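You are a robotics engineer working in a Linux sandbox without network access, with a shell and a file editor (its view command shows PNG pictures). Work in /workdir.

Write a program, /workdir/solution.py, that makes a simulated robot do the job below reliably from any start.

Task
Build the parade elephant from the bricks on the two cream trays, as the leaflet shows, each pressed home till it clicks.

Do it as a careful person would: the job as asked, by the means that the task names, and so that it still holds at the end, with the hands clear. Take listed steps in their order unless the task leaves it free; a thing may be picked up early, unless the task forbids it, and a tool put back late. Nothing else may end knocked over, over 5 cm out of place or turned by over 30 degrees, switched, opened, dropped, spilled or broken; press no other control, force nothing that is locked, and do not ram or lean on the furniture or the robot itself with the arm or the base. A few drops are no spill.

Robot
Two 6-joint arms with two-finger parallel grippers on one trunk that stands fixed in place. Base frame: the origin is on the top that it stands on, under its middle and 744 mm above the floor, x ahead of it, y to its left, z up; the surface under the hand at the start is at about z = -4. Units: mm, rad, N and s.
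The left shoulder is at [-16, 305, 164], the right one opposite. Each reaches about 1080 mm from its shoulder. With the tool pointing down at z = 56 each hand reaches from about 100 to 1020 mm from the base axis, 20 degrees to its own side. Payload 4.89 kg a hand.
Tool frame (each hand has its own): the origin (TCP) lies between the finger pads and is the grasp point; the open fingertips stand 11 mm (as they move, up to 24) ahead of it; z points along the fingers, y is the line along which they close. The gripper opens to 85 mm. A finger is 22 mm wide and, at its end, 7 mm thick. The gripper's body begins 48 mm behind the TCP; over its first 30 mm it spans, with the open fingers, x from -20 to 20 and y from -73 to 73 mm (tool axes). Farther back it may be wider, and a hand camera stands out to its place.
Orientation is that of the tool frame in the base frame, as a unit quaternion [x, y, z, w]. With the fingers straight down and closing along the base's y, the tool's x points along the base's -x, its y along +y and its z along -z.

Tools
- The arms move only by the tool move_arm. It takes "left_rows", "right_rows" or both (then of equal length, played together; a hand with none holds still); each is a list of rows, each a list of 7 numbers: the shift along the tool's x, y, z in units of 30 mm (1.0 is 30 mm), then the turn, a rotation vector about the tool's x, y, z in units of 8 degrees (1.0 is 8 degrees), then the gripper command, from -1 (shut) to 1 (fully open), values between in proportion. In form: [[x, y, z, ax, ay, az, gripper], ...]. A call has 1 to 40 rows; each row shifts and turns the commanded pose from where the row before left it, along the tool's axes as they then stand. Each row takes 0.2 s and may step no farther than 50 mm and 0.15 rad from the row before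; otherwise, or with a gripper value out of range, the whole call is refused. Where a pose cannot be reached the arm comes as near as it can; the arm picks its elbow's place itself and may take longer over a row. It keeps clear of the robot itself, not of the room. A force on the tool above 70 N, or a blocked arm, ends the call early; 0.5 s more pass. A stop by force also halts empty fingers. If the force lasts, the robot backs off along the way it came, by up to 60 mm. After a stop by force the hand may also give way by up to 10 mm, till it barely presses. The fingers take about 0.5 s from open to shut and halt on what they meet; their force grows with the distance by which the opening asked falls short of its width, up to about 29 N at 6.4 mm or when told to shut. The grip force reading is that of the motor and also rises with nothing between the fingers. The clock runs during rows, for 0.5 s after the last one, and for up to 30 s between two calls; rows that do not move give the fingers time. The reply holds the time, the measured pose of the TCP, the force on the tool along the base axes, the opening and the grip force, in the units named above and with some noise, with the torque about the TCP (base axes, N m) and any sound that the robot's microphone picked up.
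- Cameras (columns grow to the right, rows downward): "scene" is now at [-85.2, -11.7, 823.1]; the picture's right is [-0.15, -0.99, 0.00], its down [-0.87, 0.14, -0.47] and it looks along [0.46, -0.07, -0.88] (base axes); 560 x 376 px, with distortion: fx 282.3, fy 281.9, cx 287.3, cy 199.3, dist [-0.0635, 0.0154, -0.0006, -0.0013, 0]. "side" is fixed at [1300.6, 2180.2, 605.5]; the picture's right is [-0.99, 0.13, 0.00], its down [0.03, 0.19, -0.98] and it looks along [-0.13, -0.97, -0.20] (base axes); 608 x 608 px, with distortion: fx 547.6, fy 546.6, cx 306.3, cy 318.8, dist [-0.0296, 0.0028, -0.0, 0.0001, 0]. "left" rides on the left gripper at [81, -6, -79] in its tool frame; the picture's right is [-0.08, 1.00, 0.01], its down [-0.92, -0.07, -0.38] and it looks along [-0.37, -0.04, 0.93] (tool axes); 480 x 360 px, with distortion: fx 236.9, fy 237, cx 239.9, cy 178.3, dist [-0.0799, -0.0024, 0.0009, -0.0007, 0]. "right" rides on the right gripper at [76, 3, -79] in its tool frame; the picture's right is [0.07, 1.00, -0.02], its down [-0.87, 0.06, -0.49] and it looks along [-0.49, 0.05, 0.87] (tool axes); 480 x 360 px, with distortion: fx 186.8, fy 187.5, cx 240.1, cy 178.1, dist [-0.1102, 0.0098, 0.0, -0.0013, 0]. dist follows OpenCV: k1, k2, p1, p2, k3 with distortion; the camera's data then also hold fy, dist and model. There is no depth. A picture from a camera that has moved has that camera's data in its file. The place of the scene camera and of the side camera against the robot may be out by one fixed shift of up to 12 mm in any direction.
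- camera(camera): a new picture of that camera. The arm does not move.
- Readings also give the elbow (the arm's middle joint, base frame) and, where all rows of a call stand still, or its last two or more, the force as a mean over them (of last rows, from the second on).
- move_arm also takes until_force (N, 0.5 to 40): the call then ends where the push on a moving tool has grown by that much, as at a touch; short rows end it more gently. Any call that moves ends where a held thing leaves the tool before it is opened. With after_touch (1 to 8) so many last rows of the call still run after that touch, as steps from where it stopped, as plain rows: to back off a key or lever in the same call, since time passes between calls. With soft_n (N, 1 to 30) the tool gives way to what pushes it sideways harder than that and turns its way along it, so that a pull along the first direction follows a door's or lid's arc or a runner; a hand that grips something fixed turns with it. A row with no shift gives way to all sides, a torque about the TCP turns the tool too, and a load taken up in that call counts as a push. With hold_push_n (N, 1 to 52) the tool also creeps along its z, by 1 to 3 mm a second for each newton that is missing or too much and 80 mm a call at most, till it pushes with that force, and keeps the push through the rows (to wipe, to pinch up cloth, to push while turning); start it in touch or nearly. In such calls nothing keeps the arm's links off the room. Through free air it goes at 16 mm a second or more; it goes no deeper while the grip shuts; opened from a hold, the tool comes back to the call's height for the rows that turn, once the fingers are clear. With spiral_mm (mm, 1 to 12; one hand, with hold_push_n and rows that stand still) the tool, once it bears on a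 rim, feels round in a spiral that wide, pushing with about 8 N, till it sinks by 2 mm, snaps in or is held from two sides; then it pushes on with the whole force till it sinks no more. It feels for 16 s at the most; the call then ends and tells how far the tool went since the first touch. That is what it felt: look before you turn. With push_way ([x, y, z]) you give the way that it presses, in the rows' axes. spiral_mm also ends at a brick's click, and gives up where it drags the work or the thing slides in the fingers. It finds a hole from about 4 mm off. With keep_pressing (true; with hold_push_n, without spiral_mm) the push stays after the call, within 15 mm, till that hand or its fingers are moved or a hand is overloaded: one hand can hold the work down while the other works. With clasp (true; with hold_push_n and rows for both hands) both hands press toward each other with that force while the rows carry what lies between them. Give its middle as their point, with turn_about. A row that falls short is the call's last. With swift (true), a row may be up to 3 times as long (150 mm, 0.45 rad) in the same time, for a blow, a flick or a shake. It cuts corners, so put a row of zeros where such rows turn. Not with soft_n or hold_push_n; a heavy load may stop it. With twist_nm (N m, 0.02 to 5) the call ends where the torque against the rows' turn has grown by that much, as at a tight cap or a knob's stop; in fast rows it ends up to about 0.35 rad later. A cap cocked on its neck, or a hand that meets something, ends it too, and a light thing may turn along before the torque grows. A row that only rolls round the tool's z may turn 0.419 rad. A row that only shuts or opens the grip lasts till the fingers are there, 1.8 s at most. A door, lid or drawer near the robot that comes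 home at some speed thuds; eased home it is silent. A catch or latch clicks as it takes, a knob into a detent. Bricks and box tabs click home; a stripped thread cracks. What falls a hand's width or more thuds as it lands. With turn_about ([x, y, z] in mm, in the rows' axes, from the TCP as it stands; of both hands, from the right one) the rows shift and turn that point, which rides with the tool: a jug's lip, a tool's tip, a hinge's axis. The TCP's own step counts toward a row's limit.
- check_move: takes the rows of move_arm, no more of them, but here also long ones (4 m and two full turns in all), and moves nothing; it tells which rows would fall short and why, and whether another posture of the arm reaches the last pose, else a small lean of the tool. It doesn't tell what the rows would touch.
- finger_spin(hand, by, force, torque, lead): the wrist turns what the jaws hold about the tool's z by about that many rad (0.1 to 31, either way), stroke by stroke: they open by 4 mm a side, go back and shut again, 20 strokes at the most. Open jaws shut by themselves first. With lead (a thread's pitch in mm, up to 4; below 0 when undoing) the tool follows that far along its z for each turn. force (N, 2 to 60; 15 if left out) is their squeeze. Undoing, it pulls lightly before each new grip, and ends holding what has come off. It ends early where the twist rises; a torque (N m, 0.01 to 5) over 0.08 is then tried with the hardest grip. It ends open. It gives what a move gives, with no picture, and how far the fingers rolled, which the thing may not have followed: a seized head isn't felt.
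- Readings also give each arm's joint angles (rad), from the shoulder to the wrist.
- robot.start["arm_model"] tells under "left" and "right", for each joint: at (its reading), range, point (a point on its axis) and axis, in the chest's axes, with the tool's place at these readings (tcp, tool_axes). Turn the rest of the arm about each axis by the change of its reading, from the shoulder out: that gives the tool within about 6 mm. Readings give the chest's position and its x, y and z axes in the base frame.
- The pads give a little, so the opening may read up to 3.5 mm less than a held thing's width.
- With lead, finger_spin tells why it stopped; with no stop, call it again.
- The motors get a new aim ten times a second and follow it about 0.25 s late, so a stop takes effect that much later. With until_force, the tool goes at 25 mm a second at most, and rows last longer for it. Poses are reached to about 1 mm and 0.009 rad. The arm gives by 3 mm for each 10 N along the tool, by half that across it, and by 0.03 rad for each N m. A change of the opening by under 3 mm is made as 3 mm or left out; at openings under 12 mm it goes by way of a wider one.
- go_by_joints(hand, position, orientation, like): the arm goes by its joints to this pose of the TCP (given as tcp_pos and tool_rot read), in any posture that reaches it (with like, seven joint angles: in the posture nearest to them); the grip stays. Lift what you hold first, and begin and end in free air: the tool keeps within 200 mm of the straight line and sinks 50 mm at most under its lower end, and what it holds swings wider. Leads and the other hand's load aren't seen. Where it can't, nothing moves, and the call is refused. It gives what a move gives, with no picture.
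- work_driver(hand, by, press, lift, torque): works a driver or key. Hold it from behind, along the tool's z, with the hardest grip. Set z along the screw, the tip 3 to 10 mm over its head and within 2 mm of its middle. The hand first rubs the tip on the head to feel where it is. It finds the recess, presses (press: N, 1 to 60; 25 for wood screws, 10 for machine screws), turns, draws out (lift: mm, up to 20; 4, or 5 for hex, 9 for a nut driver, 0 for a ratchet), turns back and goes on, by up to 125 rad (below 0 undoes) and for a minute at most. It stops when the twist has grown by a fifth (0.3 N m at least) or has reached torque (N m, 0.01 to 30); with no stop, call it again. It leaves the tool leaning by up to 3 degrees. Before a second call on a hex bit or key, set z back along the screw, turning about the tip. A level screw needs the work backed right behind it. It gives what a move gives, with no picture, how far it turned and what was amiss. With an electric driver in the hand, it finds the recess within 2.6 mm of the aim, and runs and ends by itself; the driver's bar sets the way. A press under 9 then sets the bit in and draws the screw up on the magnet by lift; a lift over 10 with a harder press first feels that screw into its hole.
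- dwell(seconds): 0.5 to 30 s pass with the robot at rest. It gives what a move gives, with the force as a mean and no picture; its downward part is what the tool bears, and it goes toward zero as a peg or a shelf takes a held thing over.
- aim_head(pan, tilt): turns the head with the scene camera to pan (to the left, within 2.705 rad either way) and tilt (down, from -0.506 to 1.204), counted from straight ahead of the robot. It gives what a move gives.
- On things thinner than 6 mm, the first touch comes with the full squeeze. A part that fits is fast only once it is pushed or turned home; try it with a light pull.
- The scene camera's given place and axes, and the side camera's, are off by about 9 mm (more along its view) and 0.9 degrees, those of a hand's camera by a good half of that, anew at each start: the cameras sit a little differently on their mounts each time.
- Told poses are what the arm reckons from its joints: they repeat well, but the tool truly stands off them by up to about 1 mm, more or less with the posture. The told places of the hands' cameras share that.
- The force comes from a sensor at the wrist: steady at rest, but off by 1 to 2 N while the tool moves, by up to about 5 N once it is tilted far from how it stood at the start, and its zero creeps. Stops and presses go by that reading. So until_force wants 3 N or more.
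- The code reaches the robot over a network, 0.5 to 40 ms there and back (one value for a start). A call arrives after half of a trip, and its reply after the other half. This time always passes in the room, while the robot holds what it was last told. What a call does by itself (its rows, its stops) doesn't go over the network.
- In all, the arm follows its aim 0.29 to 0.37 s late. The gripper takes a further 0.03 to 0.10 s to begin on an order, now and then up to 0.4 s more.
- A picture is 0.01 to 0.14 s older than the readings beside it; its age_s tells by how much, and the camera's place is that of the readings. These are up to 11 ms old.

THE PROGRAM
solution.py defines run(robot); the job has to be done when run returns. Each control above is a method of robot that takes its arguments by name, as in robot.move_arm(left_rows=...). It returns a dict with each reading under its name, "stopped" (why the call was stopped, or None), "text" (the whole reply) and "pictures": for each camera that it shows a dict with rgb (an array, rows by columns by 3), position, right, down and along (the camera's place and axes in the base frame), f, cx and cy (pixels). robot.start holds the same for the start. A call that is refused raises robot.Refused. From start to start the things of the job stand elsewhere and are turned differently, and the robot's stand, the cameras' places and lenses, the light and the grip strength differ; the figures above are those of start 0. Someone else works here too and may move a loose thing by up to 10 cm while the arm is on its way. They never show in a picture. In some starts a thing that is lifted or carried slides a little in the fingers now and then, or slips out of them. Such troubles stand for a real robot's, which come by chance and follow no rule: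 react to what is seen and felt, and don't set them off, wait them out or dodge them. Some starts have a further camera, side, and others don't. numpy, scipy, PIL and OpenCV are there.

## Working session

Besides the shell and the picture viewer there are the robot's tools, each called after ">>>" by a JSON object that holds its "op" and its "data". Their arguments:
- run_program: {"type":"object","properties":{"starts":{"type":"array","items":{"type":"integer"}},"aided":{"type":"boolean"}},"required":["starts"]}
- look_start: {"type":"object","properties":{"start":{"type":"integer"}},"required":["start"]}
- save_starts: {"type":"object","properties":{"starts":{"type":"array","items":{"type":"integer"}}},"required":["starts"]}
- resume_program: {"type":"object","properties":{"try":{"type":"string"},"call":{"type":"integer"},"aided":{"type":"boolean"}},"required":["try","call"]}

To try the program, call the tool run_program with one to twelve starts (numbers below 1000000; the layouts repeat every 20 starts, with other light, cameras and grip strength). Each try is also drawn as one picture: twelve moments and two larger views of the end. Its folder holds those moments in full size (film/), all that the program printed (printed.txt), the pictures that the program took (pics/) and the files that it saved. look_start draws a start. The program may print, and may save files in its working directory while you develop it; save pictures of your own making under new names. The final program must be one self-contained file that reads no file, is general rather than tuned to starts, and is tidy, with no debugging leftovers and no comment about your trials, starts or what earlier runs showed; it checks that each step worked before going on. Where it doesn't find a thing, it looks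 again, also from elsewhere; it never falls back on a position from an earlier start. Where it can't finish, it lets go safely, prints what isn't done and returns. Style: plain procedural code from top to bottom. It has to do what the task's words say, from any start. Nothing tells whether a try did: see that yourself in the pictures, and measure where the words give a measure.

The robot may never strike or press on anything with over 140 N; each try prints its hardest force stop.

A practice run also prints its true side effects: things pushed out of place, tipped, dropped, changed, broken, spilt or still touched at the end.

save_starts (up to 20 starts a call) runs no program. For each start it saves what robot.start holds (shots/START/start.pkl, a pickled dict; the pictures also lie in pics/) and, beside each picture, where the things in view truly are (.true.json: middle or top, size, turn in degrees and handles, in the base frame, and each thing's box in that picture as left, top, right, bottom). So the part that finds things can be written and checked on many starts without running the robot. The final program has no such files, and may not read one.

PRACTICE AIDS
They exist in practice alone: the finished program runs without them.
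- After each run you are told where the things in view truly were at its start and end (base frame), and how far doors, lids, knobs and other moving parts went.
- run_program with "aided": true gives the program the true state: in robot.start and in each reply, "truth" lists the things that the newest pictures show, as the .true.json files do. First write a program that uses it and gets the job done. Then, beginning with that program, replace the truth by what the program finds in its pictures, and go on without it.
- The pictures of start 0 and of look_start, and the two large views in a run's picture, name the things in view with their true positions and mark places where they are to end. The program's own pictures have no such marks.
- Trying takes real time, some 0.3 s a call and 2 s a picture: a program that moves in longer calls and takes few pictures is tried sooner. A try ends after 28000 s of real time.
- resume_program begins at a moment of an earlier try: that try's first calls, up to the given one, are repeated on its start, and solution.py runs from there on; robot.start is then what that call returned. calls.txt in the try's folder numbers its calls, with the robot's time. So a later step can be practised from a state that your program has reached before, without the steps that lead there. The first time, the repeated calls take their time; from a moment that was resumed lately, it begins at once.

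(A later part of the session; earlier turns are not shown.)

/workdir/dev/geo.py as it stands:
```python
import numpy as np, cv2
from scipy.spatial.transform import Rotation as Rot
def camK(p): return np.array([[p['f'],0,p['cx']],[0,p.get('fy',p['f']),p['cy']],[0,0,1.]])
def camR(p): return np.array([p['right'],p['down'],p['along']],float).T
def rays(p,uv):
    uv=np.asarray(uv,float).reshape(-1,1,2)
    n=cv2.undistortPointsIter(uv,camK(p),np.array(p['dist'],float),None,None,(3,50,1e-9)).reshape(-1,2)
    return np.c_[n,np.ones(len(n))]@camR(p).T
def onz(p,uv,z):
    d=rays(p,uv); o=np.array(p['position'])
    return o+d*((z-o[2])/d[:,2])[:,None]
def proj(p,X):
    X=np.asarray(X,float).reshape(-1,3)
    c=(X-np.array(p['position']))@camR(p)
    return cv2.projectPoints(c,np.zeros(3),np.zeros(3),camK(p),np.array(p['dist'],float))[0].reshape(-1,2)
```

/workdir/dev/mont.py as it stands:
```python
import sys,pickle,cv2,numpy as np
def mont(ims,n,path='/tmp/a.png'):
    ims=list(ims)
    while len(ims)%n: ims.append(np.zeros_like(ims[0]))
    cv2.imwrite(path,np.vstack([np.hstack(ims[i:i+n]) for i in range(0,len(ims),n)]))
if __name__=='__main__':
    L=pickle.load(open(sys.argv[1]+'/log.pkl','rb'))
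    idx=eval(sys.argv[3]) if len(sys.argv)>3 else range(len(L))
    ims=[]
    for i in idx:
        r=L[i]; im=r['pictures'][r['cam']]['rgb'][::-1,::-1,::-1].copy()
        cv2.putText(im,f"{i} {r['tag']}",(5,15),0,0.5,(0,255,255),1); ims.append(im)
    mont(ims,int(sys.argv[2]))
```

>>> {"op": "run_program", "data": {"starts": [0,1,2,4,6,7,9,13,15,17,18,19], "aided": true}}

```text
start 0: the program ran to its end; ended at 99 s after 75 calls; force stops 0; side effects: none; picture: runs/007_start0/film.png
truly, at the start (base frame, mm): green base plate middle [304.0, -105.0, 1.0], turned -11.0 degrees; grey two-by-two brick middle [223.0, 271.0, 12.0], turned 7.0 degrees; grey two-by-two brick middle [436.0, 178.0, 12.0], turned 153.0 degrees; grey two-by-two brick middle [203.0, -395.0, 12.0], turned -5.0 degrees; grey two-by-two brick middle [363.0, 72.0, 12.0], turned -31.0 degrees; grey two-by-two brick middle [431.0, -382.0, 12.0], turned 32.0 degrees; grey two-by-two brick middle [341.0, 289.0, 12.0], turned -154.0 degrees; grey two-by-six brick middle [379.0, -464.0, 12.0], turned 112.0 degrees; grey two-by-two brick middle [42.0, 73.0, 8.0], turned -4.0 degrees; red two-by-four brick middle [335.0, -281.0, 12.0], turned 37.0 degrees; grey two-by-two sloped brick middle [217.0, -317.0, 12.0], turned -179.0 degrees; grey two-by-four brick middle [434.0, 263.0, 12.0], turned -174.0 degrees; pink two-by-two sloped brick middle [242.0, -434.0, 12.0], turned -135.0 degrees; pink two-by-two sloped brick middle [361.0, -352.0, 12.0], turned -4.0 degrees; grey two-by-two sloped brick middle [237.0, 131.0, 12.0], turned 128.0 degrees; yellow two-by-two brick middle [351.0, 147.0, 12.0], turned -8.0 degrees
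truly, at the end (base frame, mm): green base plate middle [304.0, -105.0, 1.0], turned -11.0 degrees; grey two-by-two brick middle [223.0, 271.0, 12.0], turned 7.0 degrees; grey two-by-two brick middle [436.0, 178.0, 12.0], turned 153.0 degrees; grey two-by-two brick middle [203.0, -395.0, 12.0], turned -5.0 degrees; grey two-by-two brick middle [363.0, 72.0, 12.0], turned -31.0 degrees; grey two-by-two brick middle [431.0, -382.0, 12.0], turned 32.0 degrees; grey two-by-two brick middle [341.0, 289.0, 12.0], turned -154.0 degrees; grey two-by-six brick middle [379.0, -464.0, 12.0], turned 112.0 degrees; grey two-by-two brick middle [42.0, 73.0, 8.0], turned -4.0 degrees; red two-by-four brick middle [335.0, -281.0, 12.0], turned 37.0 degrees; grey two-by-two sloped brick middle [217.0, -317.0, 12.0], turned -179.0 degrees; grey two-by-four brick middle [434.0, 263.0, 12.0], turned -174.0 degrees; pink two-by-two sloped brick middle [242.0, -434.0, 12.0], turned -135.0 degrees; pink two-by-two sloped brick middle [361.0, -352.0, 12.0], turned -4.0 degrees; grey two-by-two sloped brick middle [237.0, 131.0, 12.0], turned 128.0 degrees; yellow two-by-two brick middle [351.0, 147.0, 12.0], turned -8.0 degrees

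start 1: the program ran to its end; ended at 98 s after 75 calls; force stops 0; side effects: none; picture: runs/007_start1/film.png
truly, at the start (base frame, mm): green base plate middle [320.0, -35.0, -1.0], turned 154.0 degrees; grey two-by-two brick middle [332.0, -389.0, 9.0], turned -147.0 degrees; grey two-by-two brick middle [331.0, 129.0, 9.0], turned 13.0 degrees; grey two-by-two brick middle [347.0, 300.0, 9.0], turned 146.0 degrees; grey two-by-two brick middle [231.0, 267.0, 9.0], turned -19.0 degrees; grey two-by-two brick middle [357.0, -288.0, 9.0], turned -158.0 degrees; grey two-by-two brick middle [297.0, -304.0, 9.0], turned -37.0 degrees; grey two-by-six brick middle [479.0, -218.0, 9.0], turned 21.0 degrees; grey two-by-two brick middle [150.0, 198.0, 5.0], turned 54.0 degrees; red two-by-four brick middle [484.0, -367.0, 9.0], turned 152.0 degrees; grey two-by-two sloped brick middle [279.0, 322.0, 9.0], turned -75.0 degrees; grey two-by-four brick middle [412.0, 197.0, 9.0], turned -118.0 degrees; pink two-by-two sloped brick middle [321.0, 212.0, 9.0], turned 98.0 degrees; pink two-by-two sloped brick middle [414.0, 336.0, 9.0], turned 82.0 degrees; grey two-by-two sloped brick middle [403.0, -371.0, 9.0], turned -130.0 degrees; yellow two-by-two brick middle [487.0, -310.0, 9.0], turned -123.0 degrees
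truly, at the end (base frame, mm): green base plate middle [320.0, -34.0, -1.0], turned 154.0 degrees; grey two-by-two brick middle [332.0, -389.0, 9.0], turned -147.0 degrees; grey two-by-two brick middle [331.0, 129.0, 9.0], turned 13.0 degrees; grey two-by-two brick middle [347.0, 300.0, 9.0], turned 146.0 degrees; grey two-by-two brick middle [231.0, 267.0, 9.0], turned -19.0 degrees; grey two-by-two brick middle [357.0, -288.0, 9.0], turned -158.0 degrees; grey two-by-two brick middle [297.0, -304.0, 9.0], turned -37.0 degrees; grey two-by-six brick middle [479.0, -218.0, 9.0], turned 21.0 degrees; grey two-by-two brick middle [150.0, 198.0, 5.0], turned 54.0 degrees; red two-by-four brick middle [484.0, -367.0, 9.0], turned 152.0 degrees; grey two-by-two sloped brick middle [279.0, 322.0, 9.0], turned -75.0 degrees; grey two-by-four brick middle [412.0, 197.0, 9.0], turned -118.0 degrees; pink two-by-two sloped brick middle [321.0, 212.0, 9.0], turned 98.0 degrees; pink two-by-two sloped brick middle [414.0, 336.0, 9.0], turned 82.0 degrees; grey two-by-two sloped brick middle [403.0, -371.0, 9.0], turned -130.0 degrees; yellow two-by-two brick middle [487.0, -310.0, 9.0], turned -123.0 degrees

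start 2: the program ran to its end; ended at 95 s after 75 calls; force stops 0; side effects: none; picture: runs/007_start2/film.png
truly, at the start (base frame, mm): green base plate middle [422.0, -17.0, 2.0], turned -31.0 degrees; grey two-by-two brick middle [268.0, -277.0, 13.0], turned 92.0 degrees; grey two-by-two brick middle [341.0, -343.0, 13.0], turned 155.0 degrees; grey two-by-two brick middle [378.0, -284.0, 13.0], turned 160.0 degrees; grey two-by-two brick middle [454.0, 180.0, 13.0], turned 42.0 degrees; grey two-by-two brick middle [325.0, 195.0, 13.0], turned 64.0 degrees; grey two-by-two brick middle [480.0, 141.0, 13.0], turned -139.0 degrees; grey two-by-six brick middle [344.0, -204.0, 13.0], turned 87.0 degrees; grey two-by-two brick middle [231.0, 250.0, 9.0], turned 153.0 degrees; red two-by-four brick middle [492.0, 308.0, 13.0], turned -112.0 degrees; grey two-by-two sloped brick middle [228.0, -183.0, 13.0], turned 170.0 degrees; grey two-by-four brick middle [393.0, -215.0, 13.0], turned -92.0 degrees; pink two-by-two sloped brick middle [444.0, 368.0, 13.0], turned 148.0 degrees; pink two-by-two sloped brick middle [381.0, 187.0, 13.0], turned -94.0 degrees; grey two-by-two sloped brick middle [204.0, -281.0, 13.0], turned 172.0 degrees; yellow two-by-two brick middle [527.0, 268.0, 13.0], turned 142.0 degrees
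truly, at the end (base frame, mm): green base plate middle [419.0, -13.0, 2.0], turned -31.0 degrees; grey two-by-two brick middle [268.0, -277.0, 13.0], turned 92.0 degrees; grey two-by-two brick middle [341.0, -343.0, 13.0], turned 155.0 degrees; grey two-by-two brick middle [378.0, -284.0, 13.0], turned 160.0 degrees; grey two-by-two brick middle [454.0, 180.0, 13.0], turned 42.0 degrees; grey two-by-two brick middle [325.0, 195.0, 13.0], turned 64.0 degrees; grey two-by-two brick middle [480.0, 141.0, 13.0], turned -139.0 degrees; grey two-by-six brick middle [344.0, -204.0, 13.0], turned 87.0 degrees; grey two-by-two brick middle [231.0, 250.0, 9.0], turned 153.0 degrees; red two-by-four brick middle [492.0, 308.0, 13.0], turned -112.0 degrees; grey two-by-two sloped brick middle [228.0, -183.0, 13.0], turned 170.0 degrees; grey two-by-four brick middle [393.0, -215.0, 13.0], turned -92.0 degrees; pink two-by-two sloped brick middle [444.0, 368.0, 13.0], turned 148.0 degrees; pink two-by-two sloped brick middle [381.0, 187.0, 13.0], turned -94.0 degrees; grey two-by-two sloped brick middle [204.0, -281.0, 13.0], turned 172.0 degrees; yellow two-by-two brick middle [527.0, 268.0, 13.0], turned 142.0 degrees

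start 4: the program ran to its end; ended at 97 s after 75 calls; force stops 0; side effects: none; picture: runs/007_start4/film.png
truly, at the start (base frame, mm): green base plate middle [380.0, 28.0, 2.0], turned 27.0 degrees; grey two-by-two brick middle [401.0, -209.0, 12.0], turned 87.0 degrees; grey two-by-two brick middle [430.0, -131.0, 12.0], turned 33.0 degrees; grey two-by-two brick middle [472.0, 357.0, 12.0], turned 142.0 degrees; grey two-by-two brick middle [456.0, 309.0, 12.0], turned 156.0 degrees; grey two-by-two brick middle [306.0, 402.0, 12.0], turned -106.0 degrees; grey two-by-two brick middle [280.0, -186.0, 12.0], turned -108.0 degrees; grey two-by-six brick middle [368.0, -131.0, 12.0], turned 92.0 degrees; grey two-by-two brick middle [197.0, 162.0, 8.0], turned -87.0 degrees; red two-by-four brick middle [319.0, -127.0, 12.0], turned -90.0 degrees; grey two-by-two sloped brick middle [393.0, 239.0, 12.0], turned 62.0 degrees; grey two-by-four brick middle [456.0, 214.0, 12.0], turned -93.0 degrees; pink two-by-two sloped brick middle [262.0, -309.0, 12.0], turned -177.0 degrees; pink two-by-two sloped brick middle [421.0, 391.0, 12.0], turned 79.0 degrees; grey two-by-two sloped brick middle [346.0, 301.0, 12.0], turned -24.0 degrees; yellow two-by-two brick middle [253.0, -139.0, 12.0], turned 11.0 degrees
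truly, at the end (base frame, mm): green base plate middle [380.0, 28.0, 2.0], turned 27.0 degrees; grey two-by-two brick middle [401.0, -209.0, 12.0], turned 87.0 degrees; grey two-by-two brick middle [430.0, -131.0, 12.0], turned 33.0 degrees; grey two-by-two brick middle [472.0, 357.0, 12.0], turned 142.0 degrees; grey two-by-two brick middle [456.0, 309.0, 12.0], turned 156.0 degrees; grey two-by-two brick middle [306.0, 402.0, 12.0], turned -106.0 degrees; grey two-by-two brick middle [280.0, -186.0, 12.0], turned -108.0 degrees; grey two-by-six brick middle [368.0, -131.0, 12.0], turned 92.0 degrees; grey two-by-two brick middle [197.0, 162.0, 8.0], turned -87.0 degrees; red two-by-four brick middle [319.0, -127.0, 12.0], turned -90.0 degrees; grey two-by-two sloped brick middle [393.0, 239.0, 12.0], turned 62.0 degrees; grey two-by-four brick middle [456.0, 214.0, 12.0], turned -93.0 degrees; pink two-by-two sloped brick middle [262.0, -309.0, 12.0], turned -177.0 degrees; pink two-by-two sloped brick middle [421.0, 391.0, 12.0], turned 79.0 degrees; grey two-by-two sloped brick middle [346.0, 301.0, 12.0], turned -24.0 degrees; yellow two-by-two brick middle [253.0, -139.0, 12.0], turned 11.0 degrees

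start 6: the program ran to its end; ended at 96 s after 75 calls; force stops 0; side effects: none; picture: runs/007_start6/film.png
truly, at the start (base frame, mm): green base plate middle [283.0, -33.0, 5.0], turned 172.0 degrees; grey two-by-two brick middle [166.0, 135.0, 16.0], turned 79.0 degrees; grey two-by-two brick middle [186.0, 301.0, 16.0], turned -150.0 degrees; grey two-by-two brick middle [247.0, 200.0, 16.0], turned -79.0 degrees; grey two-by-two brick middle [313.0, 204.0, 16.0], turned 130.0 degrees; grey two-by-two brick middle [407.0, -388.0, 16.0], turned 21.0 degrees; grey two-by-two brick middle [228.0, -378.0, 16.0], turned -77.0 degrees; grey two-by-six brick middle [363.0, -237.0, 16.0], turned 152.0 degrees; grey two-by-two brick middle [79.0, 250.0, 12.0], turned 162.0 degrees; red two-by-four brick middle [218.0, -265.0, 16.0], turned 11.0 degrees; grey two-by-two sloped brick middle [265.0, 290.0, 16.0], turned -2.0 degrees; grey two-by-four brick middle [359.0, 327.0, 16.0], turned -161.0 degrees; pink two-by-two sloped brick middle [216.0, -330.0, 16.0], turned -106.0 degrees; pink two-by-two sloped brick middle [408.0, -312.0, 16.0], turned 127.0 degrees; grey two-by-two sloped brick middle [321.0, -396.0, 16.0], turned 86.0 degrees; yellow two-by-two brick middle [191.0, 246.0, 16.0], turned -71.0 degrees
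truly, at the end (base frame, mm): green base plate middle [284.0, -33.0, 5.0], turned 172.0 degrees; grey two-by-two brick middle [166.0, 135.0, 16.0], turned 79.0 degrees; grey two-by-two brick middle [186.0, 301.0, 16.0], turned -150.0 degrees; grey two-by-two brick middle [247.0, 200.0, 16.0], turned -79.0 degrees; grey two-by-two brick middle [313.0, 204.0, 16.0], turned 130.0 degrees; grey two-by-two brick middle [407.0, -388.0, 16.0], turned 21.0 degrees; grey two-by-two brick middle [228.0, -378.0, 16.0], turned -77.0 degrees; grey two-by-six brick middle [363.0, -237.0, 16.0], turned 152.0 degrees; grey two-by-two brick middle [79.0, 250.0, 12.0], turned 162.0 degrees; red two-by-four brick middle [218.0, -265.0, 16.0], turned 11.0 degrees; grey two-by-two sloped brick middle [265.0, 290.0, 16.0], turned -2.0 degrees; grey two-by-four brick middle [359.0, 327.0, 16.0], turned -161.0 degrees; pink two-by-two sloped brick middle [216.0, -330.0, 16.0], turned -106.0 degrees; pink two-by-two sloped brick middle [408.0, -312.0, 16.0], turned 127.0 degrees; grey two-by-two sloped brick middle [321.0, -396.0, 16.0], turned 86.0 degrees; yellow two-by-two brick middle [191.0, 246.0, 16.0], turned -71.0 degrees

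start 7: the program ran to its end; ended at 99 s after 75 calls; force stops 0; side effects: none; picture: runs/007_start7/film.png
truly, at the start (base frame, mm): green base plate middle [230.0, -61.0, 5.0], turned 5.0 degrees; grey two-by-two brick middle [289.0, -395.0, 16.0], turned -4.0 degrees; grey two-by-two brick middle [212.0, -291.0, 16.0], turned 30.0 degrees; grey two-by-two brick middle [449.0, 179.0, 16.0], turned 168.0 degrees; grey two-by-two brick middle [239.0, -420.0, 16.0], turned 103.0 degrees; grey two-by-two brick middle [352.0, -390.0, 16.0], turned 88.0 degrees; grey two-by-two brick middle [314.0, 255.0, 16.0], turned -52.0 degrees; grey two-by-six brick middle [366.0, -269.0, 16.0], turned -137.0 degrees; grey two-by-two brick middle [109.0, 173.0, 12.0], turned 47.0 degrees; red two-by-four brick middle [280.0, -221.0, 16.0], turned 95.0 degrees; grey two-by-two sloped brick middle [247.0, 248.0, 16.0], turned -20.0 degrees; grey two-by-four brick middle [361.0, 307.0, 16.0], turned -122.0 degrees; pink two-by-two sloped brick middle [427.0, 272.0, 16.0], turned 144.0 degrees; pink two-by-two sloped brick middle [427.0, 352.0, 16.0], turned 35.0 degrees; grey two-by-two sloped brick middle [238.0, 140.0, 16.0], turned -90.0 degrees; yellow two-by-two brick middle [222.0, -349.0, 16.0], turned -91.0 degrees
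truly, at the end (base frame, mm): green base plate middle [230.0, -61.0, 5.0], turned 5.0 degrees; grey two-by-two brick middle [289.0, -395.0, 16.0], turned -4.0 degrees; grey two-by-two brick middle [212.0, -291.0, 16.0], turned 30.0 degrees; grey two-by-two brick middle [449.0, 179.0, 16.0], turned 168.0 degrees; grey two-by-two brick middle [239.0, -420.0, 16.0], turned 103.0 degrees; grey two-by-two brick middle [352.0, -390.0, 16.0], turned 88.0 degrees; grey two-by-two brick middle [314.0, 255.0, 16.0], turned -52.0 degrees; grey two-by-six brick middle [366.0, -269.0, 16.0], turned -137.0 degrees; grey two-by-two brick middle [109.0, 173.0, 12.0], turned 47.0 degrees; red two-by-four brick middle [280.0, -221.0, 16.0], turned 95.0 degrees; grey two-by-two sloped brick middle [247.0, 248.0, 16.0], turned -20.0 degrees; grey two-by-four brick middle [361.0, 307.0, 16.0], turned -122.0 degrees; pink two-by-two sloped brick middle [427.0, 272.0, 16.0], turned 144.0 degrees; pink two-by-two sloped brick middle [427.0, 352.0, 16.0], turned 35.0 degrees; grey two-by-two sloped brick middle [238.0, 140.0, 16.0], turned -90.0 degrees; yellow two-by-two brick middle [222.0, -349.0, 16.0], turned -91.0 degrees

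start 9: the program ran to its end; ended at 95 s after 75 calls; force stops 0; side effects: none; picture: runs/007_start9/film.png
truly, at the start (base frame, mm): green base plate middle [257.0, -2.0, -1.0], turned 35.0 degrees; grey two-by-two brick middle [377.0, 359.0, 10.0], turned 28.0 degrees; grey two-by-two brick middle [444.0, -280.0, 10.0], turned -60.0 degrees; grey two-by-two brick middle [238.0, -170.0, 10.0], turned -81.0 degrees; grey two-by-two brick middle [290.0, 362.0, 10.0], turned 41.0 degrees; grey two-by-two brick middle [410.0, 175.0, 10.0], turned -72.0 degrees; grey two-by-two brick middle [321.0, 197.0, 10.0], turned 0.0 degrees; grey two-by-six brick middle [350.0, -378.0, 10.0], turned -168.0 degrees; grey two-by-two brick middle [132.0, 206.0, 6.0], turned -95.0 degrees; red two-by-four brick middle [443.0, 345.0, 10.0], turned 90.0 degrees; grey two-by-two sloped brick middle [232.0, -355.0, 10.0], turned 74.0 degrees; grey two-by-four brick middle [242.0, -254.0, 10.0], turned -66.0 degrees; pink two-by-two sloped brick middle [413.0, -180.0, 10.0], turned 128.0 degrees; pink two-by-two sloped brick middle [360.0, 253.0, 10.0], turned 166.0 degrees; grey two-by-two sloped brick middle [212.0, 276.0, 10.0], turned -3.0 degrees; yellow two-by-two brick middle [376.0, -253.0, 10.0], turned 19.0 degrees
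truly, at the end (base frame, mm): green base plate middle [258.0, -2.0, -1.0], turned 35.0 degrees; grey two-by-two brick middle [377.0, 359.0, 10.0], turned 28.0 degrees; grey two-by-two brick middle [444.0, -280.0, 10.0], turned -60.0 degrees; grey two-by-two brick middle [238.0, -170.0, 10.0], turned -81.0 degrees; grey two-by-two brick middle [290.0, 362.0, 10.0], turned 41.0 degrees; grey two-by-two brick middle [410.0, 175.0, 10.0], turned -72.0 degrees; grey two-by-two brick middle [321.0, 197.0, 10.0], turned 0.0 degrees; grey two-by-six brick middle [350.0, -378.0, 10.0], turned -168.0 degrees; grey two-by-two brick middle [132.0, 206.0, 6.0], turned -95.0 degrees; red two-by-four brick middle [443.0, 345.0, 10.0], turned 90.0 degrees; grey two-by-two sloped brick middle [232.0, -355.0, 10.0], turned 74.0 degrees; grey two-by-four brick middle [242.0, -254.0, 10.0], turned -66.0 degrees; pink two-by-two sloped brick middle [413.0, -180.0, 10.0], turned 128.0 degrees; pink two-by-two sloped brick middle [360.0, 253.0, 10.0], turned 166.0 degrees; grey two-by-two sloped brick middle [212.0, 276.0, 10.0], turned -3.0 degrees; yellow two-by-two brick middle [376.0, -253.0, 10.0], turned 19.0 degrees

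start 13: the program ran to its end; ended at 95 s after 75 calls; force stops 0; side effects: none; picture: runs/007_start13/film.png
truly, at the start (base frame, mm): green base plate middle [344.0, -1.0, -1.0], turned -69.0 degrees; grey two-by-two brick middle [265.0, 179.0, 9.0], turned 165.0 degrees; grey two-by-two brick middle [249.0, 319.0, 9.0], turned -135.0 degrees; grey two-by-two brick middle [184.0, -275.0, 9.0], turned 102.0 degrees; grey two-by-two brick middle [324.0, 133.0, 9.0], turned 93.0 degrees; grey two-by-two brick middle [236.0, -371.0, 9.0], turned -117.0 degrees; grey two-by-two brick middle [193.0, 335.0, 9.0], turned -16.0 degrees; grey two-by-six brick middle [317.0, -199.0, 9.0], turned 88.0 degrees; grey two-by-two brick middle [89.0, 197.0, 5.0], turned -50.0 degrees; red two-by-four brick middle [327.0, 328.0, 9.0], turned 14.0 degrees; grey two-by-two sloped brick middle [369.0, -207.0, 9.0], turned 170.0 degrees; grey two-by-four brick middle [267.0, -170.0, 9.0], turned 86.0 degrees; pink two-by-two sloped brick middle [265.0, -254.0, 9.0], turned 141.0 degrees; pink two-by-two sloped brick middle [379.0, 176.0, 9.0], turned -167.0 degrees; grey two-by-two sloped brick middle [277.0, -343.0, 9.0], turned -135.0 degrees; yellow two-by-two brick middle [392.0, 228.0, 9.0], turned 91.0 degrees
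truly, at the end (base frame, mm): green base plate middle [344.0, -1.0, -1.0], turned -69.0 degrees; grey two-by-two brick middle [265.0, 179.0, 9.0], turned 165.0 degrees; grey two-by-two brick middle [249.0, 319.0, 9.0], turned -135.0 degrees; grey two-by-two brick middle [184.0, -275.0, 9.0], turned 102.0 degrees; grey two-by-two brick middle [324.0, 133.0, 9.0], turned 93.0 degrees; grey two-by-two brick middle [236.0, -371.0, 9.0], turned -117.0 degrees; grey two-by-two brick middle [193.0, 335.0, 9.0], turned -16.0 degrees; grey two-by-six brick middle [317.0, -199.0, 9.0], turned 88.0 degrees; grey two-by-two brick middle [89.0, 197.0, 5.0], turned -50.0 degrees; red two-by-four brick middle [327.0, 328.0, 9.0], turned 14.0 degrees; grey two-by-two sloped brick middle [369.0, -207.0, 9.0], turned 170.0 degrees; grey two-by-four brick middle [267.0, -170.0, 9.0], turned 86.0 degrees; pink two-by-two sloped brick middle [265.0, -254.0, 9.0], turned 141.0 degrees; pink two-by-two sloped brick middle [379.0, 176.0, 9.0], turned -167.0 degrees; grey two-by-two sloped brick middle [277.0, -343.0, 9.0], turned -135.0 degrees; yellow two-by-two brick middle [392.0, 228.0, 9.0], turned 91.0 degrees

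start 15: the program ran to its end; ended at 90 s after 75 calls; force stops 0; side effects: none; picture: runs/007_start15/film.png
truly, at the start (base frame, mm): green base plate middle [386.0, -71.0, 4.0], turned -46.0 degrees; grey two-by-two brick middle [291.0, -350.0, 15.0], turned 0.0 degrees; grey two-by-two brick middle [456.0, 103.0, 15.0], turned 44.0 degrees; grey two-by-two brick middle [286.0, -244.0, 15.0], turned 74.0 degrees; grey two-by-two brick middle [449.0, 271.0, 15.0], turned -114.0 degrees; grey two-by-two brick middle [347.0, 308.0, 15.0], turned 104.0 degrees; grey two-by-two brick middle [465.0, -422.0, 15.0], turned -8.0 degrees; grey two-by-six brick middle [469.0, -287.0, 15.0], turned 147.0 degrees; grey two-by-two brick middle [155.0, 121.0, 11.0], turned -113.0 degrees; red two-by-four brick middle [362.0, -417.0, 15.0], turned -154.0 degrees; grey two-by-two sloped brick middle [394.0, 131.0, 15.0], turned -117.0 degrees; grey two-by-four brick middle [363.0, 238.0, 15.0], turned 13.0 degrees; pink two-by-two sloped brick middle [280.0, -297.0, 15.0], turned 0.0 degrees; pink two-by-two sloped brick middle [275.0, 200.0, 15.0], turned -11.0 degrees; grey two-by-two sloped brick middle [251.0, 267.0, 15.0], turned -13.0 degrees; yellow two-by-two brick middle [299.0, -440.0, 15.0], turned -95.0 degrees
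truly, at the end (base frame, mm): green base plate middle [383.0, -66.0, 4.0], turned -46.0 degrees; grey two-by-two brick middle [291.0, -350.0, 15.0], turned 0.0 degrees; grey two-by-two brick middle [456.0, 103.0, 15.0], turned 44.0 degrees; grey two-by-two brick middle [286.0, -244.0, 15.0], turned 74.0 degrees; grey two-by-two brick middle [449.0, 271.0, 15.0], turned -114.0 degrees; grey two-by-two brick middle [347.0, 308.0, 15.0], turned 104.0 degrees; grey two-by-two brick middle [465.0, -422.0, 15.0], turned -8.0 degrees; grey two-by-six brick middle [469.0, -287.0, 15.0], turned 147.0 degrees; grey two-by-two brick middle [155.0, 121.0, 11.0], turned -113.0 degrees; red two-by-four brick middle [362.0, -417.0, 15.0], turned -154.0 degrees; grey two-by-two sloped brick middle [394.0, 131.0, 15.0], turned -117.0 degrees; grey two-by-four brick middle [363.0, 238.0, 15.0], turned 13.0 degrees; pink two-by-two sloped brick middle [280.0, -297.0, 15.0], turned 0.0 degrees; pink two-by-two sloped brick middle [275.0, 200.0, 15.0], turned -11.0 degrees; grey two-by-two sloped brick middle [251.0, 267.0, 15.0], turned -13.0 degrees; yellow two-by-two brick middle [299.0, -440.0, 15.0], turned -95.0 degrees

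start 17: the program ran to its end; ended at 100 s after 75 calls; force stops 0; side effects: none; picture: runs/007_start17/film.png
truly, at the start (base frame, mm): green base plate middle [281.0, 21.0, -1.0], turned -104.0 degrees; grey two-by-two brick middle [411.0, 252.0, 10.0], turned 3.0 degrees; grey two-by-two brick middle [276.0, -360.0, 10.0], turned 152.0 degrees; grey two-by-two brick middle [377.0, -258.0, 10.0], turned 171.0 degrees; grey two-by-two brick middle [246.0, 391.0, 10.0], turned -160.0 degrees; grey two-by-two brick middle [266.0, -282.0, 10.0], turned -4.0 degrees; grey two-by-two brick middle [411.0, 408.0, 10.0], turned 119.0 degrees; grey two-by-six brick middle [412.0, -172.0, 10.0], turned 28.0 degrees; grey two-by-two brick middle [51.0, 168.0, 6.0], turned -6.0 degrees; red two-by-four brick middle [359.0, 319.0, 10.0], turned -83.0 degrees; grey two-by-two sloped brick middle [254.0, 237.0, 10.0], turned -148.0 degrees; grey two-by-four brick middle [384.0, -343.0, 10.0], turned 6.0 degrees; pink two-by-two sloped brick middle [282.0, 307.0, 10.0], turned -103.0 degrees; pink two-by-two sloped brick middle [244.0, -201.0, 10.0], turned 85.0 degrees; grey two-by-two sloped brick middle [306.0, -194.0, 10.0], turned 159.0 degrees; yellow two-by-two brick middle [414.0, 350.0, 10.0], turned -94.0 degrees
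truly, at the end (base frame, mm): green base plate middle [281.0, 21.0, -1.0], turned -104.0 degrees; grey two-by-two brick middle [411.0, 252.0, 10.0], turned 3.0 degrees; grey two-by-two brick middle [276.0, -360.0, 10.0], turned 152.0 degrees; grey two-by-two brick middle [377.0, -258.0, 10.0], turned 171.0 degrees; grey two-by-two brick middle [246.0, 391.0, 10.0], turned -160.0 degrees; grey two-by-two brick middle [266.0, -282.0, 10.0], turned -4.0 degrees; grey two-by-two brick middle [411.0, 408.0, 10.0], turned 119.0 degrees; grey two-by-six brick middle [412.0, -172.0, 10.0], turned 28.0 degrees; grey two-by-two brick middle [51.0, 168.0, 6.0], turned -6.0 degrees; red two-by-four brick middle [359.0, 319.0, 10.0], turned -83.0 degrees; grey two-by-two sloped brick middle [254.0, 237.0, 10.0], turned -148.0 degrees; grey two-by-four brick middle [384.0, -343.0, 10.0], turned 6.0 degrees; pink two-by-two sloped brick middle [282.0, 307.0, 10.0], turned -103.0 degrees; pink two-by-two sloped brick middle [244.0, -201.0, 10.0], turned 85.0 degrees; grey two-by-two sloped brick middle [306.0, -194.0, 10.0], turned 159.0 degrees; yellow two-by-two brick middle [414.0, 350.0, 10.0], turned -94.0 degrees

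start 18: the program ran to its end; ended at 100 s after 75 calls; force stops 0; side effects: none; picture: runs/007_start18/film.png
truly, at the start (base frame, mm): green base plate middle [270.0, -9.0, 3.0], turned 139.0 degrees; grey two-by-two brick middle [315.0, 147.0, 13.0], turned -158.0 degrees; grey two-by-two brick middle [198.0, -197.0, 13.0], turned 85.0 degrees; grey two-by-two brick middle [283.0, -398.0, 13.0], turned 154.0 degrees; grey two-by-two brick middle [230.0, 160.0, 13.0], turned -16.0 degrees; grey two-by-two brick middle [176.0, -381.0, 13.0], turned -41.0 degrees; grey two-by-two brick middle [388.0, -177.0, 13.0], turned -10.0 degrees; grey two-by-six brick middle [306.0, -198.0, 13.0], turned 86.0 degrees; grey two-by-two brick middle [54.0, 166.0, 9.0], turned 24.0 degrees; red two-by-four brick middle [341.0, 355.0, 13.0], turned 78.0 degrees; grey two-by-two sloped brick middle [394.0, 321.0, 13.0], turned 26.0 degrees; grey two-by-four brick middle [357.0, -337.0, 13.0], turned 21.0 degrees; pink two-by-two sloped brick middle [240.0, 297.0, 13.0], turned -72.0 degrees; pink two-by-two sloped brick middle [399.0, 146.0, 13.0], turned -138.0 degrees; grey two-by-two sloped brick middle [178.0, -284.0, 13.0], turned 150.0 degrees; yellow two-by-two brick middle [260.0, 360.0, 13.0], turned -99.0 degrees
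truly, at the end (base frame, mm): green base plate middle [270.0, -10.0, 3.0], turned 139.0 degrees; grey two-by-two brick middle [315.0, 147.0, 13.0], turned -158.0 degrees; grey two-by-two brick middle [198.0, -197.0, 13.0], turned 85.0 degrees; grey two-by-two brick middle [283.0, -398.0, 13.0], turned 154.0 degrees; grey two-by-two brick middle [230.0, 160.0, 13.0], turned -16.0 degrees; grey two-by-two brick middle [176.0, -381.0, 13.0], turned -41.0 degrees; grey two-by-two brick middle [388.0, -177.0, 13.0], turned -10.0 degrees; grey two-by-six brick middle [306.0, -198.0, 13.0], turned 86.0 degrees; grey two-by-two brick middle [54.0, 166.0, 9.0], turned 24.0 degrees; red two-by-four brick middle [341.0, 355.0, 13.0], turned 78.0 degrees; grey two-by-two sloped brick middle [394.0, 321.0, 13.0], turned 26.0 degrees; grey two-by-four brick middle [357.0, -337.0, 13.0], turned 21.0 degrees; pink two-by-two sloped brick middle [240.0, 297.0, 13.0], turned -72.0 degrees; pink two-by-two sloped brick middle [399.0, 146.0, 13.0], turned -138.0 degrees; grey two-by-two sloped brick middle [178.0, -284.0, 13.0], turned 150.0 degrees; yellow two-by-two brick middle [260.0, 360.0, 13.0], turned -99.0 degrees

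start 19: the program ran to its end; ended at 101 s after 75 calls; force stops 0; side effects: none; picture: runs/007_start19/film.png
truly, at the start (base frame, mm): green base plate middle [285.0, -109.0, 4.0], turned 78.0 degrees; grey two-by-two brick middle [266.0, -467.0, 15.0], turned -147.0 degrees; grey two-by-two brick middle [481.0, 129.0, 15.0], turned -112.0 degrees; grey two-by-two brick middle [187.0, -470.0, 15.0], turned 104.0 degrees; grey two-by-two brick middle [374.0, 43.0, 15.0], turned -26.0 degrees; grey two-by-two brick middle [401.0, -337.0, 15.0], turned -98.0 degrees; grey two-by-two brick middle [264.0, 242.0, 15.0], turned -104.0 degrees; grey two-by-six brick middle [341.0, -316.0, 15.0], turned 96.0 degrees; grey two-by-two brick middle [100.0, 104.0, 11.0], turned 50.0 degrees; red two-by-four brick middle [263.0, -311.0, 15.0], turned -120.0 degrees; grey two-by-two sloped brick middle [345.0, 99.0, 15.0], turned 42.0 degrees; grey two-by-four brick middle [459.0, 222.0, 15.0], turned 62.0 degrees; pink two-by-two sloped brick middle [330.0, 195.0, 15.0], turned 24.0 degrees; pink two-by-two sloped brick middle [341.0, -439.0, 15.0], turned 91.0 degrees; grey two-by-two sloped brick middle [192.0, -418.0, 15.0], turned -150.0 degrees; yellow two-by-two brick middle [460.0, 65.0, 15.0], turned -66.0 degrees
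truly, at the end (base frame, mm): green base plate middle [381.0, -132.0, 4.0], turned 78.0 degrees; grey two-by-two brick middle [266.0, -467.0, 15.0], turned -147.0 degrees; grey two-by-two brick middle [481.0, 129.0, 15.0], turned -112.0 degrees; grey two-by-two brick middle [187.0, -470.0, 15.0], turned 104.0 degrees; grey two-by-two brick middle [374.0, 43.0, 15.0], turned -26.0 degrees; grey two-by-two brick middle [401.0, -337.0, 15.0], turned -98.0 degrees; grey two-by-two brick middle [264.0, 242.0, 15.0], turned -104.0 degrees; grey two-by-six brick middle [341.0, -316.0, 15.0], turned 96.0 degrees; grey two-by-two brick middle [100.0, 104.0, 11.0], turned 50.0 degrees; red two-by-four brick middle [263.0, -311.0, 15.0], turned -120.0 degrees; grey two-by-two sloped brick middle [345.0, 99.0, 15.0], turned 42.0 degrees; grey two-by-four brick middle [459.0, 222.0, 15.0], turned 62.0 degrees; pink two-by-two sloped brick middle [330.0, 195.0, 15.0], turned 24.0 degrees; pink two-by-two sloped brick middle [341.0, -439.0, 15.0], turned 91.0 degrees; grey two-by-two sloped brick middle [192.0, -418.0, 15.0], turned -150.0 degrees; yellow two-by-two brick middle [460.0, 65.0, 15.0], turned -66.0 degrees
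```

```bash
cd /workdir; grep -h -A1 SHORT runs/007_*/out.txt | cut -c1-110 | grep SHORT| head; cd dev; python3 -c "
from mont import *
ims=[]
for s in (1,2,4,7,13,15,17,19):
    L=pickle.load(open(f'../runs/007_start{s}/log.pkl','rb'))
    for i in ((1,13) if s%4==1 else (2,14) if s%4==2 else (3,14) if s%4==0 else (0,15)):
        r=L[i]; im=r['pictures'][r['cam']]['rgb'][::-1,::-1,::-1].copy(); cv2.putText(im,f'{s} {i}',(5,15),0,0.5,(0,255,255),1); ims.append(im)
    if s in (2,15,19): print(s,[tuple(int(v) for v in t['centre'][:2]) for r in L for t in r['truth'] if 'base' in t['name']][3:24])
mont(ims,4)
"
```

```text
SHORT [ 176. -381.   98.] 18.582999603266348 25 [ 196.6 -355.8  104.3] e [20.6 25.2  6.3] w 85.2 0.1 F [0.9, 0
2 [(422, -17), (422, -17), (422, -17), (422, -17), (422, -17), (422, -17), (422, -17), (422, -17), (422, -17), (422, -17), (422, -17), (422, -17), (422, -17), (422, -17), (422, -17), (422, -17), (422, -17), (422, -17), (422, -17), (419, -13), (419, -13)]
15 [(386, -71), (386, -71), (386, -71), (386, -71), (386, -71), (386, -71), (386, -71), (386, -71), (386, -71), (386, -71), (386, -71), (386, -71), (386, -71), (386, -71), (386, -71), (386, -71), (386, -71), (386, -71), (386, -71), (383, -66), (383, -66)]
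19 [(285, -109), (285, -109), (381, -132), (381, -132), (381, -132), (381, -132), (381, -132), (381, -132), (381, -132), (381, -132), (381, -132), (381, -132), (381, -132), (381, -132), (381, -132), (381, -132), (381, -132), (381, -132), (381, -132), (381, -132), (381, -132)]
```

View /tmp/a.png

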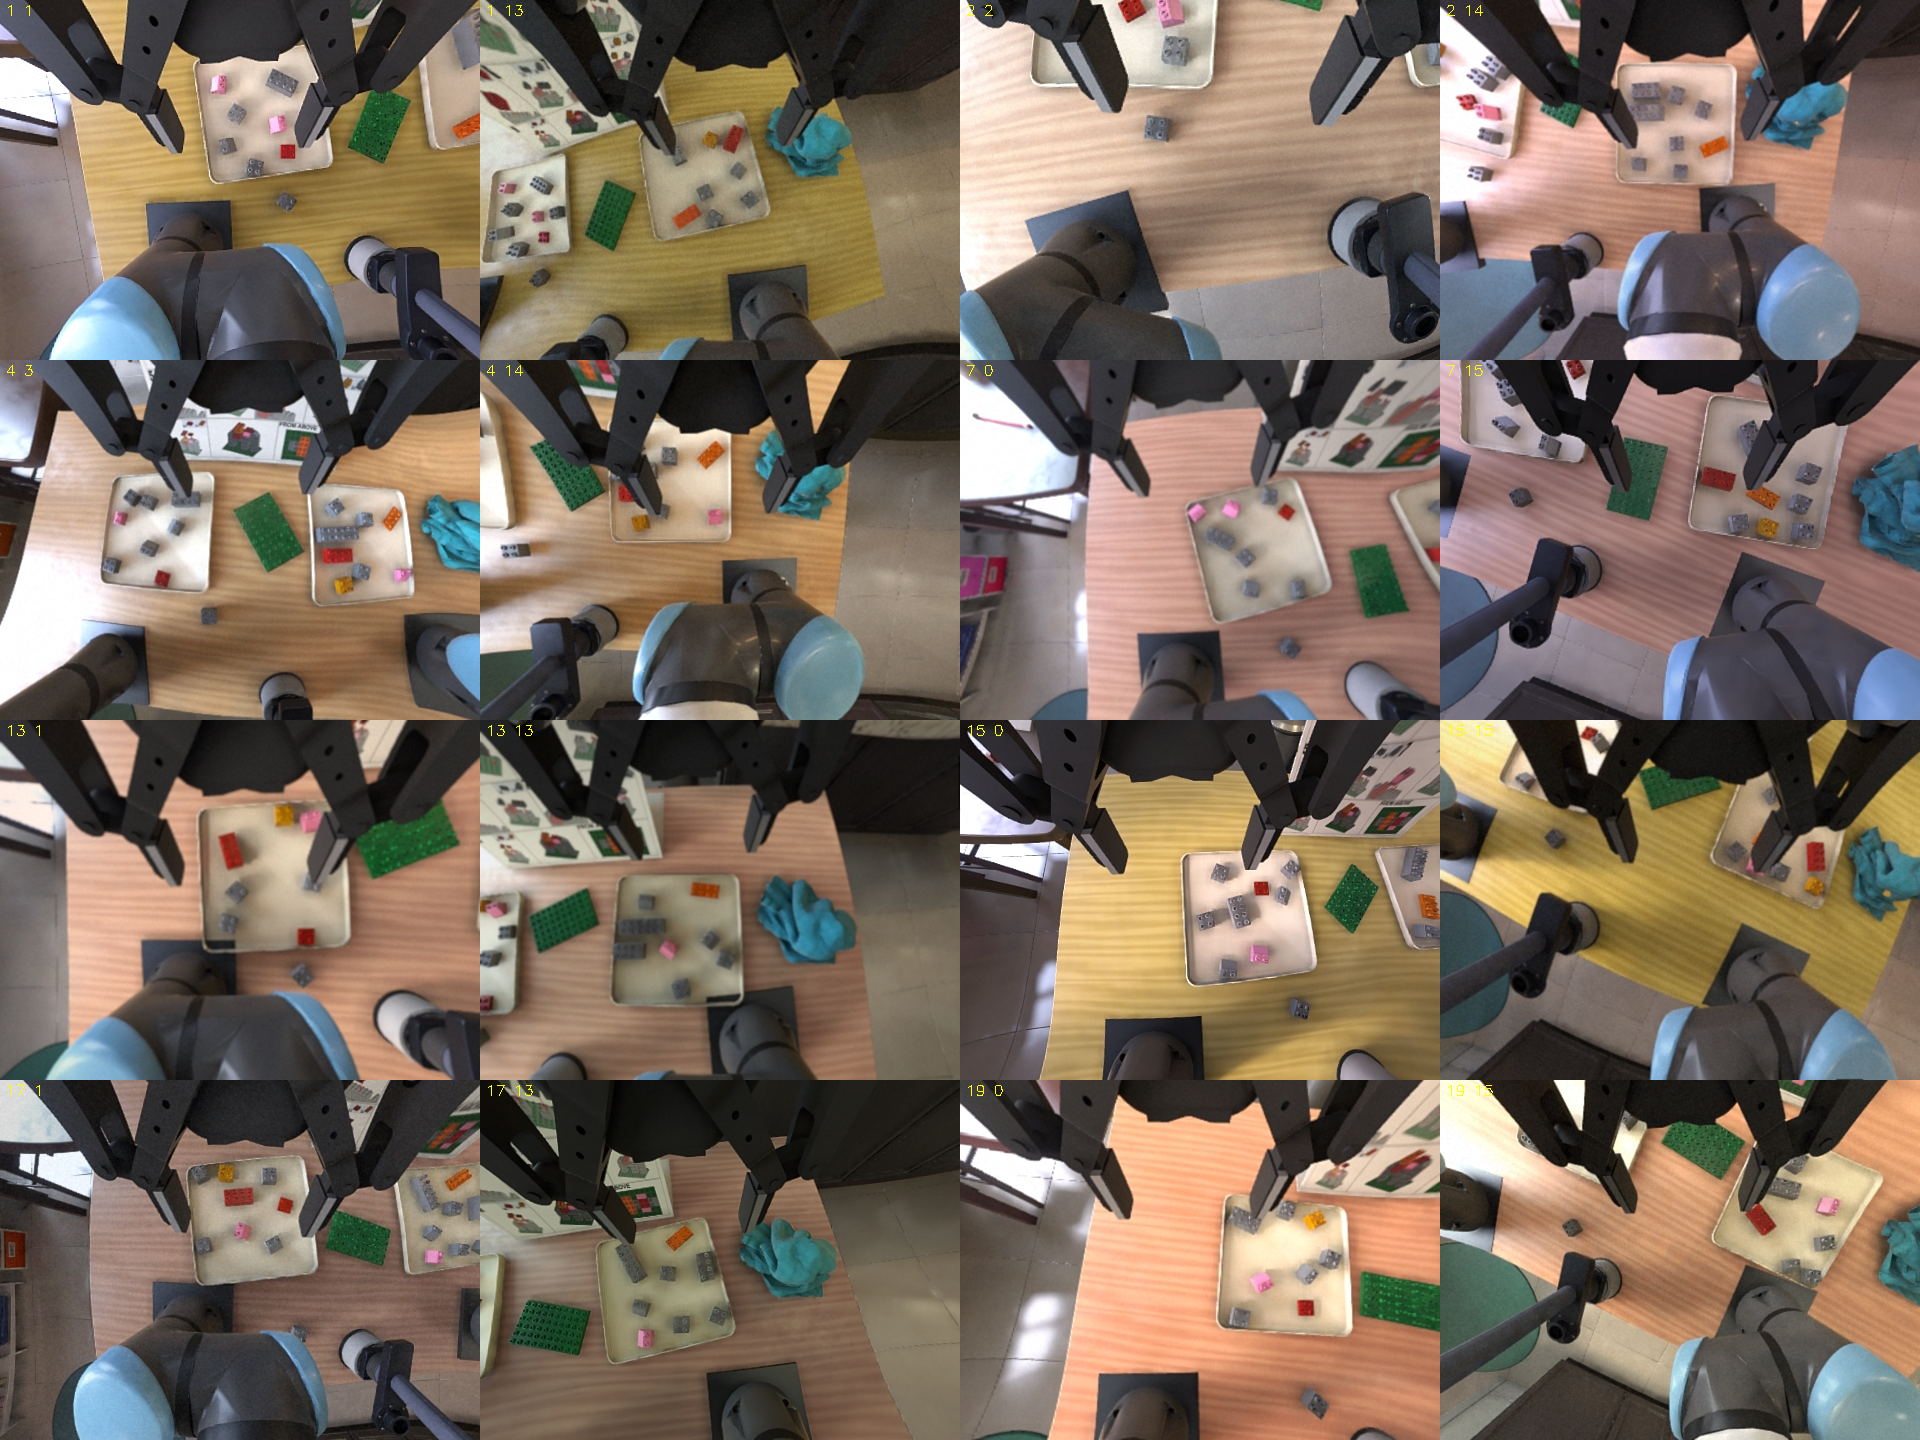

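```bash
cd /workdir/dev; python3 -c "
from mont import *
from geo import *
ims=[]
for s,i in ((0,5),(1,18),(7,4),(13,5),(13,20),(17,17),(19,7),(15,18),(0,10),(1,23),(7,10),(13,10),(13,23),(17,23),(19,24),(2,11)):
    L=pickle.load(open(f'../runs/007_start{s}/log.pkl','rb'))
    r=L[i]; p=r['pictures'][r['cam']]
    c=[t for t in r['truth'] if 'base' in t['name']][0]['centre'] if r['tag']=='plate' else [*r['read'][r['cam']+'_tcp_pos'][:2],10]
    u=proj(p,c)[0]
    im=cv2.getRectSubPix(p['rgb'],(130,100),tuple(np.round(u)+.5))[::-1,::-1,::-1]
    im=cv2.resize(im,None,fx=3,fy=3,interpolation=cv2.INTER_NEAREST); cv2.putText(im,f'{s} {i}',(5,15),0,0.5,(0,255,255),1); ims.append(im)
mont(ims,4)
"; grep -h touch ../runs/007_*/out.txt | cut -c1-28 | paste - - 
```

```text
touch [ 304.8 -106.1   30.1]	touch [ 303.8 -104.8   31. ]
touch [319.4 -35.5  28. ] e 	touch [319.4 -33.7  27.8] e 
touch [343.9  -0.7  28.2] e 	touch [3.441e+02 1.000e-01 2
touch [385.7 -71.6  33.4] e 	touch [384.7 -71.8  32.4] e 
touch [280.8  21.1  28.4] e 	touch [280.3  21.6  28.3] e 
touch [269.7  -9.3  32.2] e 	touch [270.1  -7.9  32. ] e 
touch [ 284.9 -109.3   23.7]	touch [ 285.4 -109.    23. ]
touch [421.6 -17.   31.4] e 	touch [424.  -16.9  32.1] e 
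touch [379.6  27.4  30.7] e 	touch [380.1  28.9  31. ] e 
touch [283.1 -34.   34.6] e 	touch [284.  -31.9  34.5] e 
touch [229.8 -60.9  34.5] e 	touch [229.6 -60.5  34.7] e 
touch [256.5  -1.8  28.4] e 	touch [256.4  -0.7  28.3] e 
```

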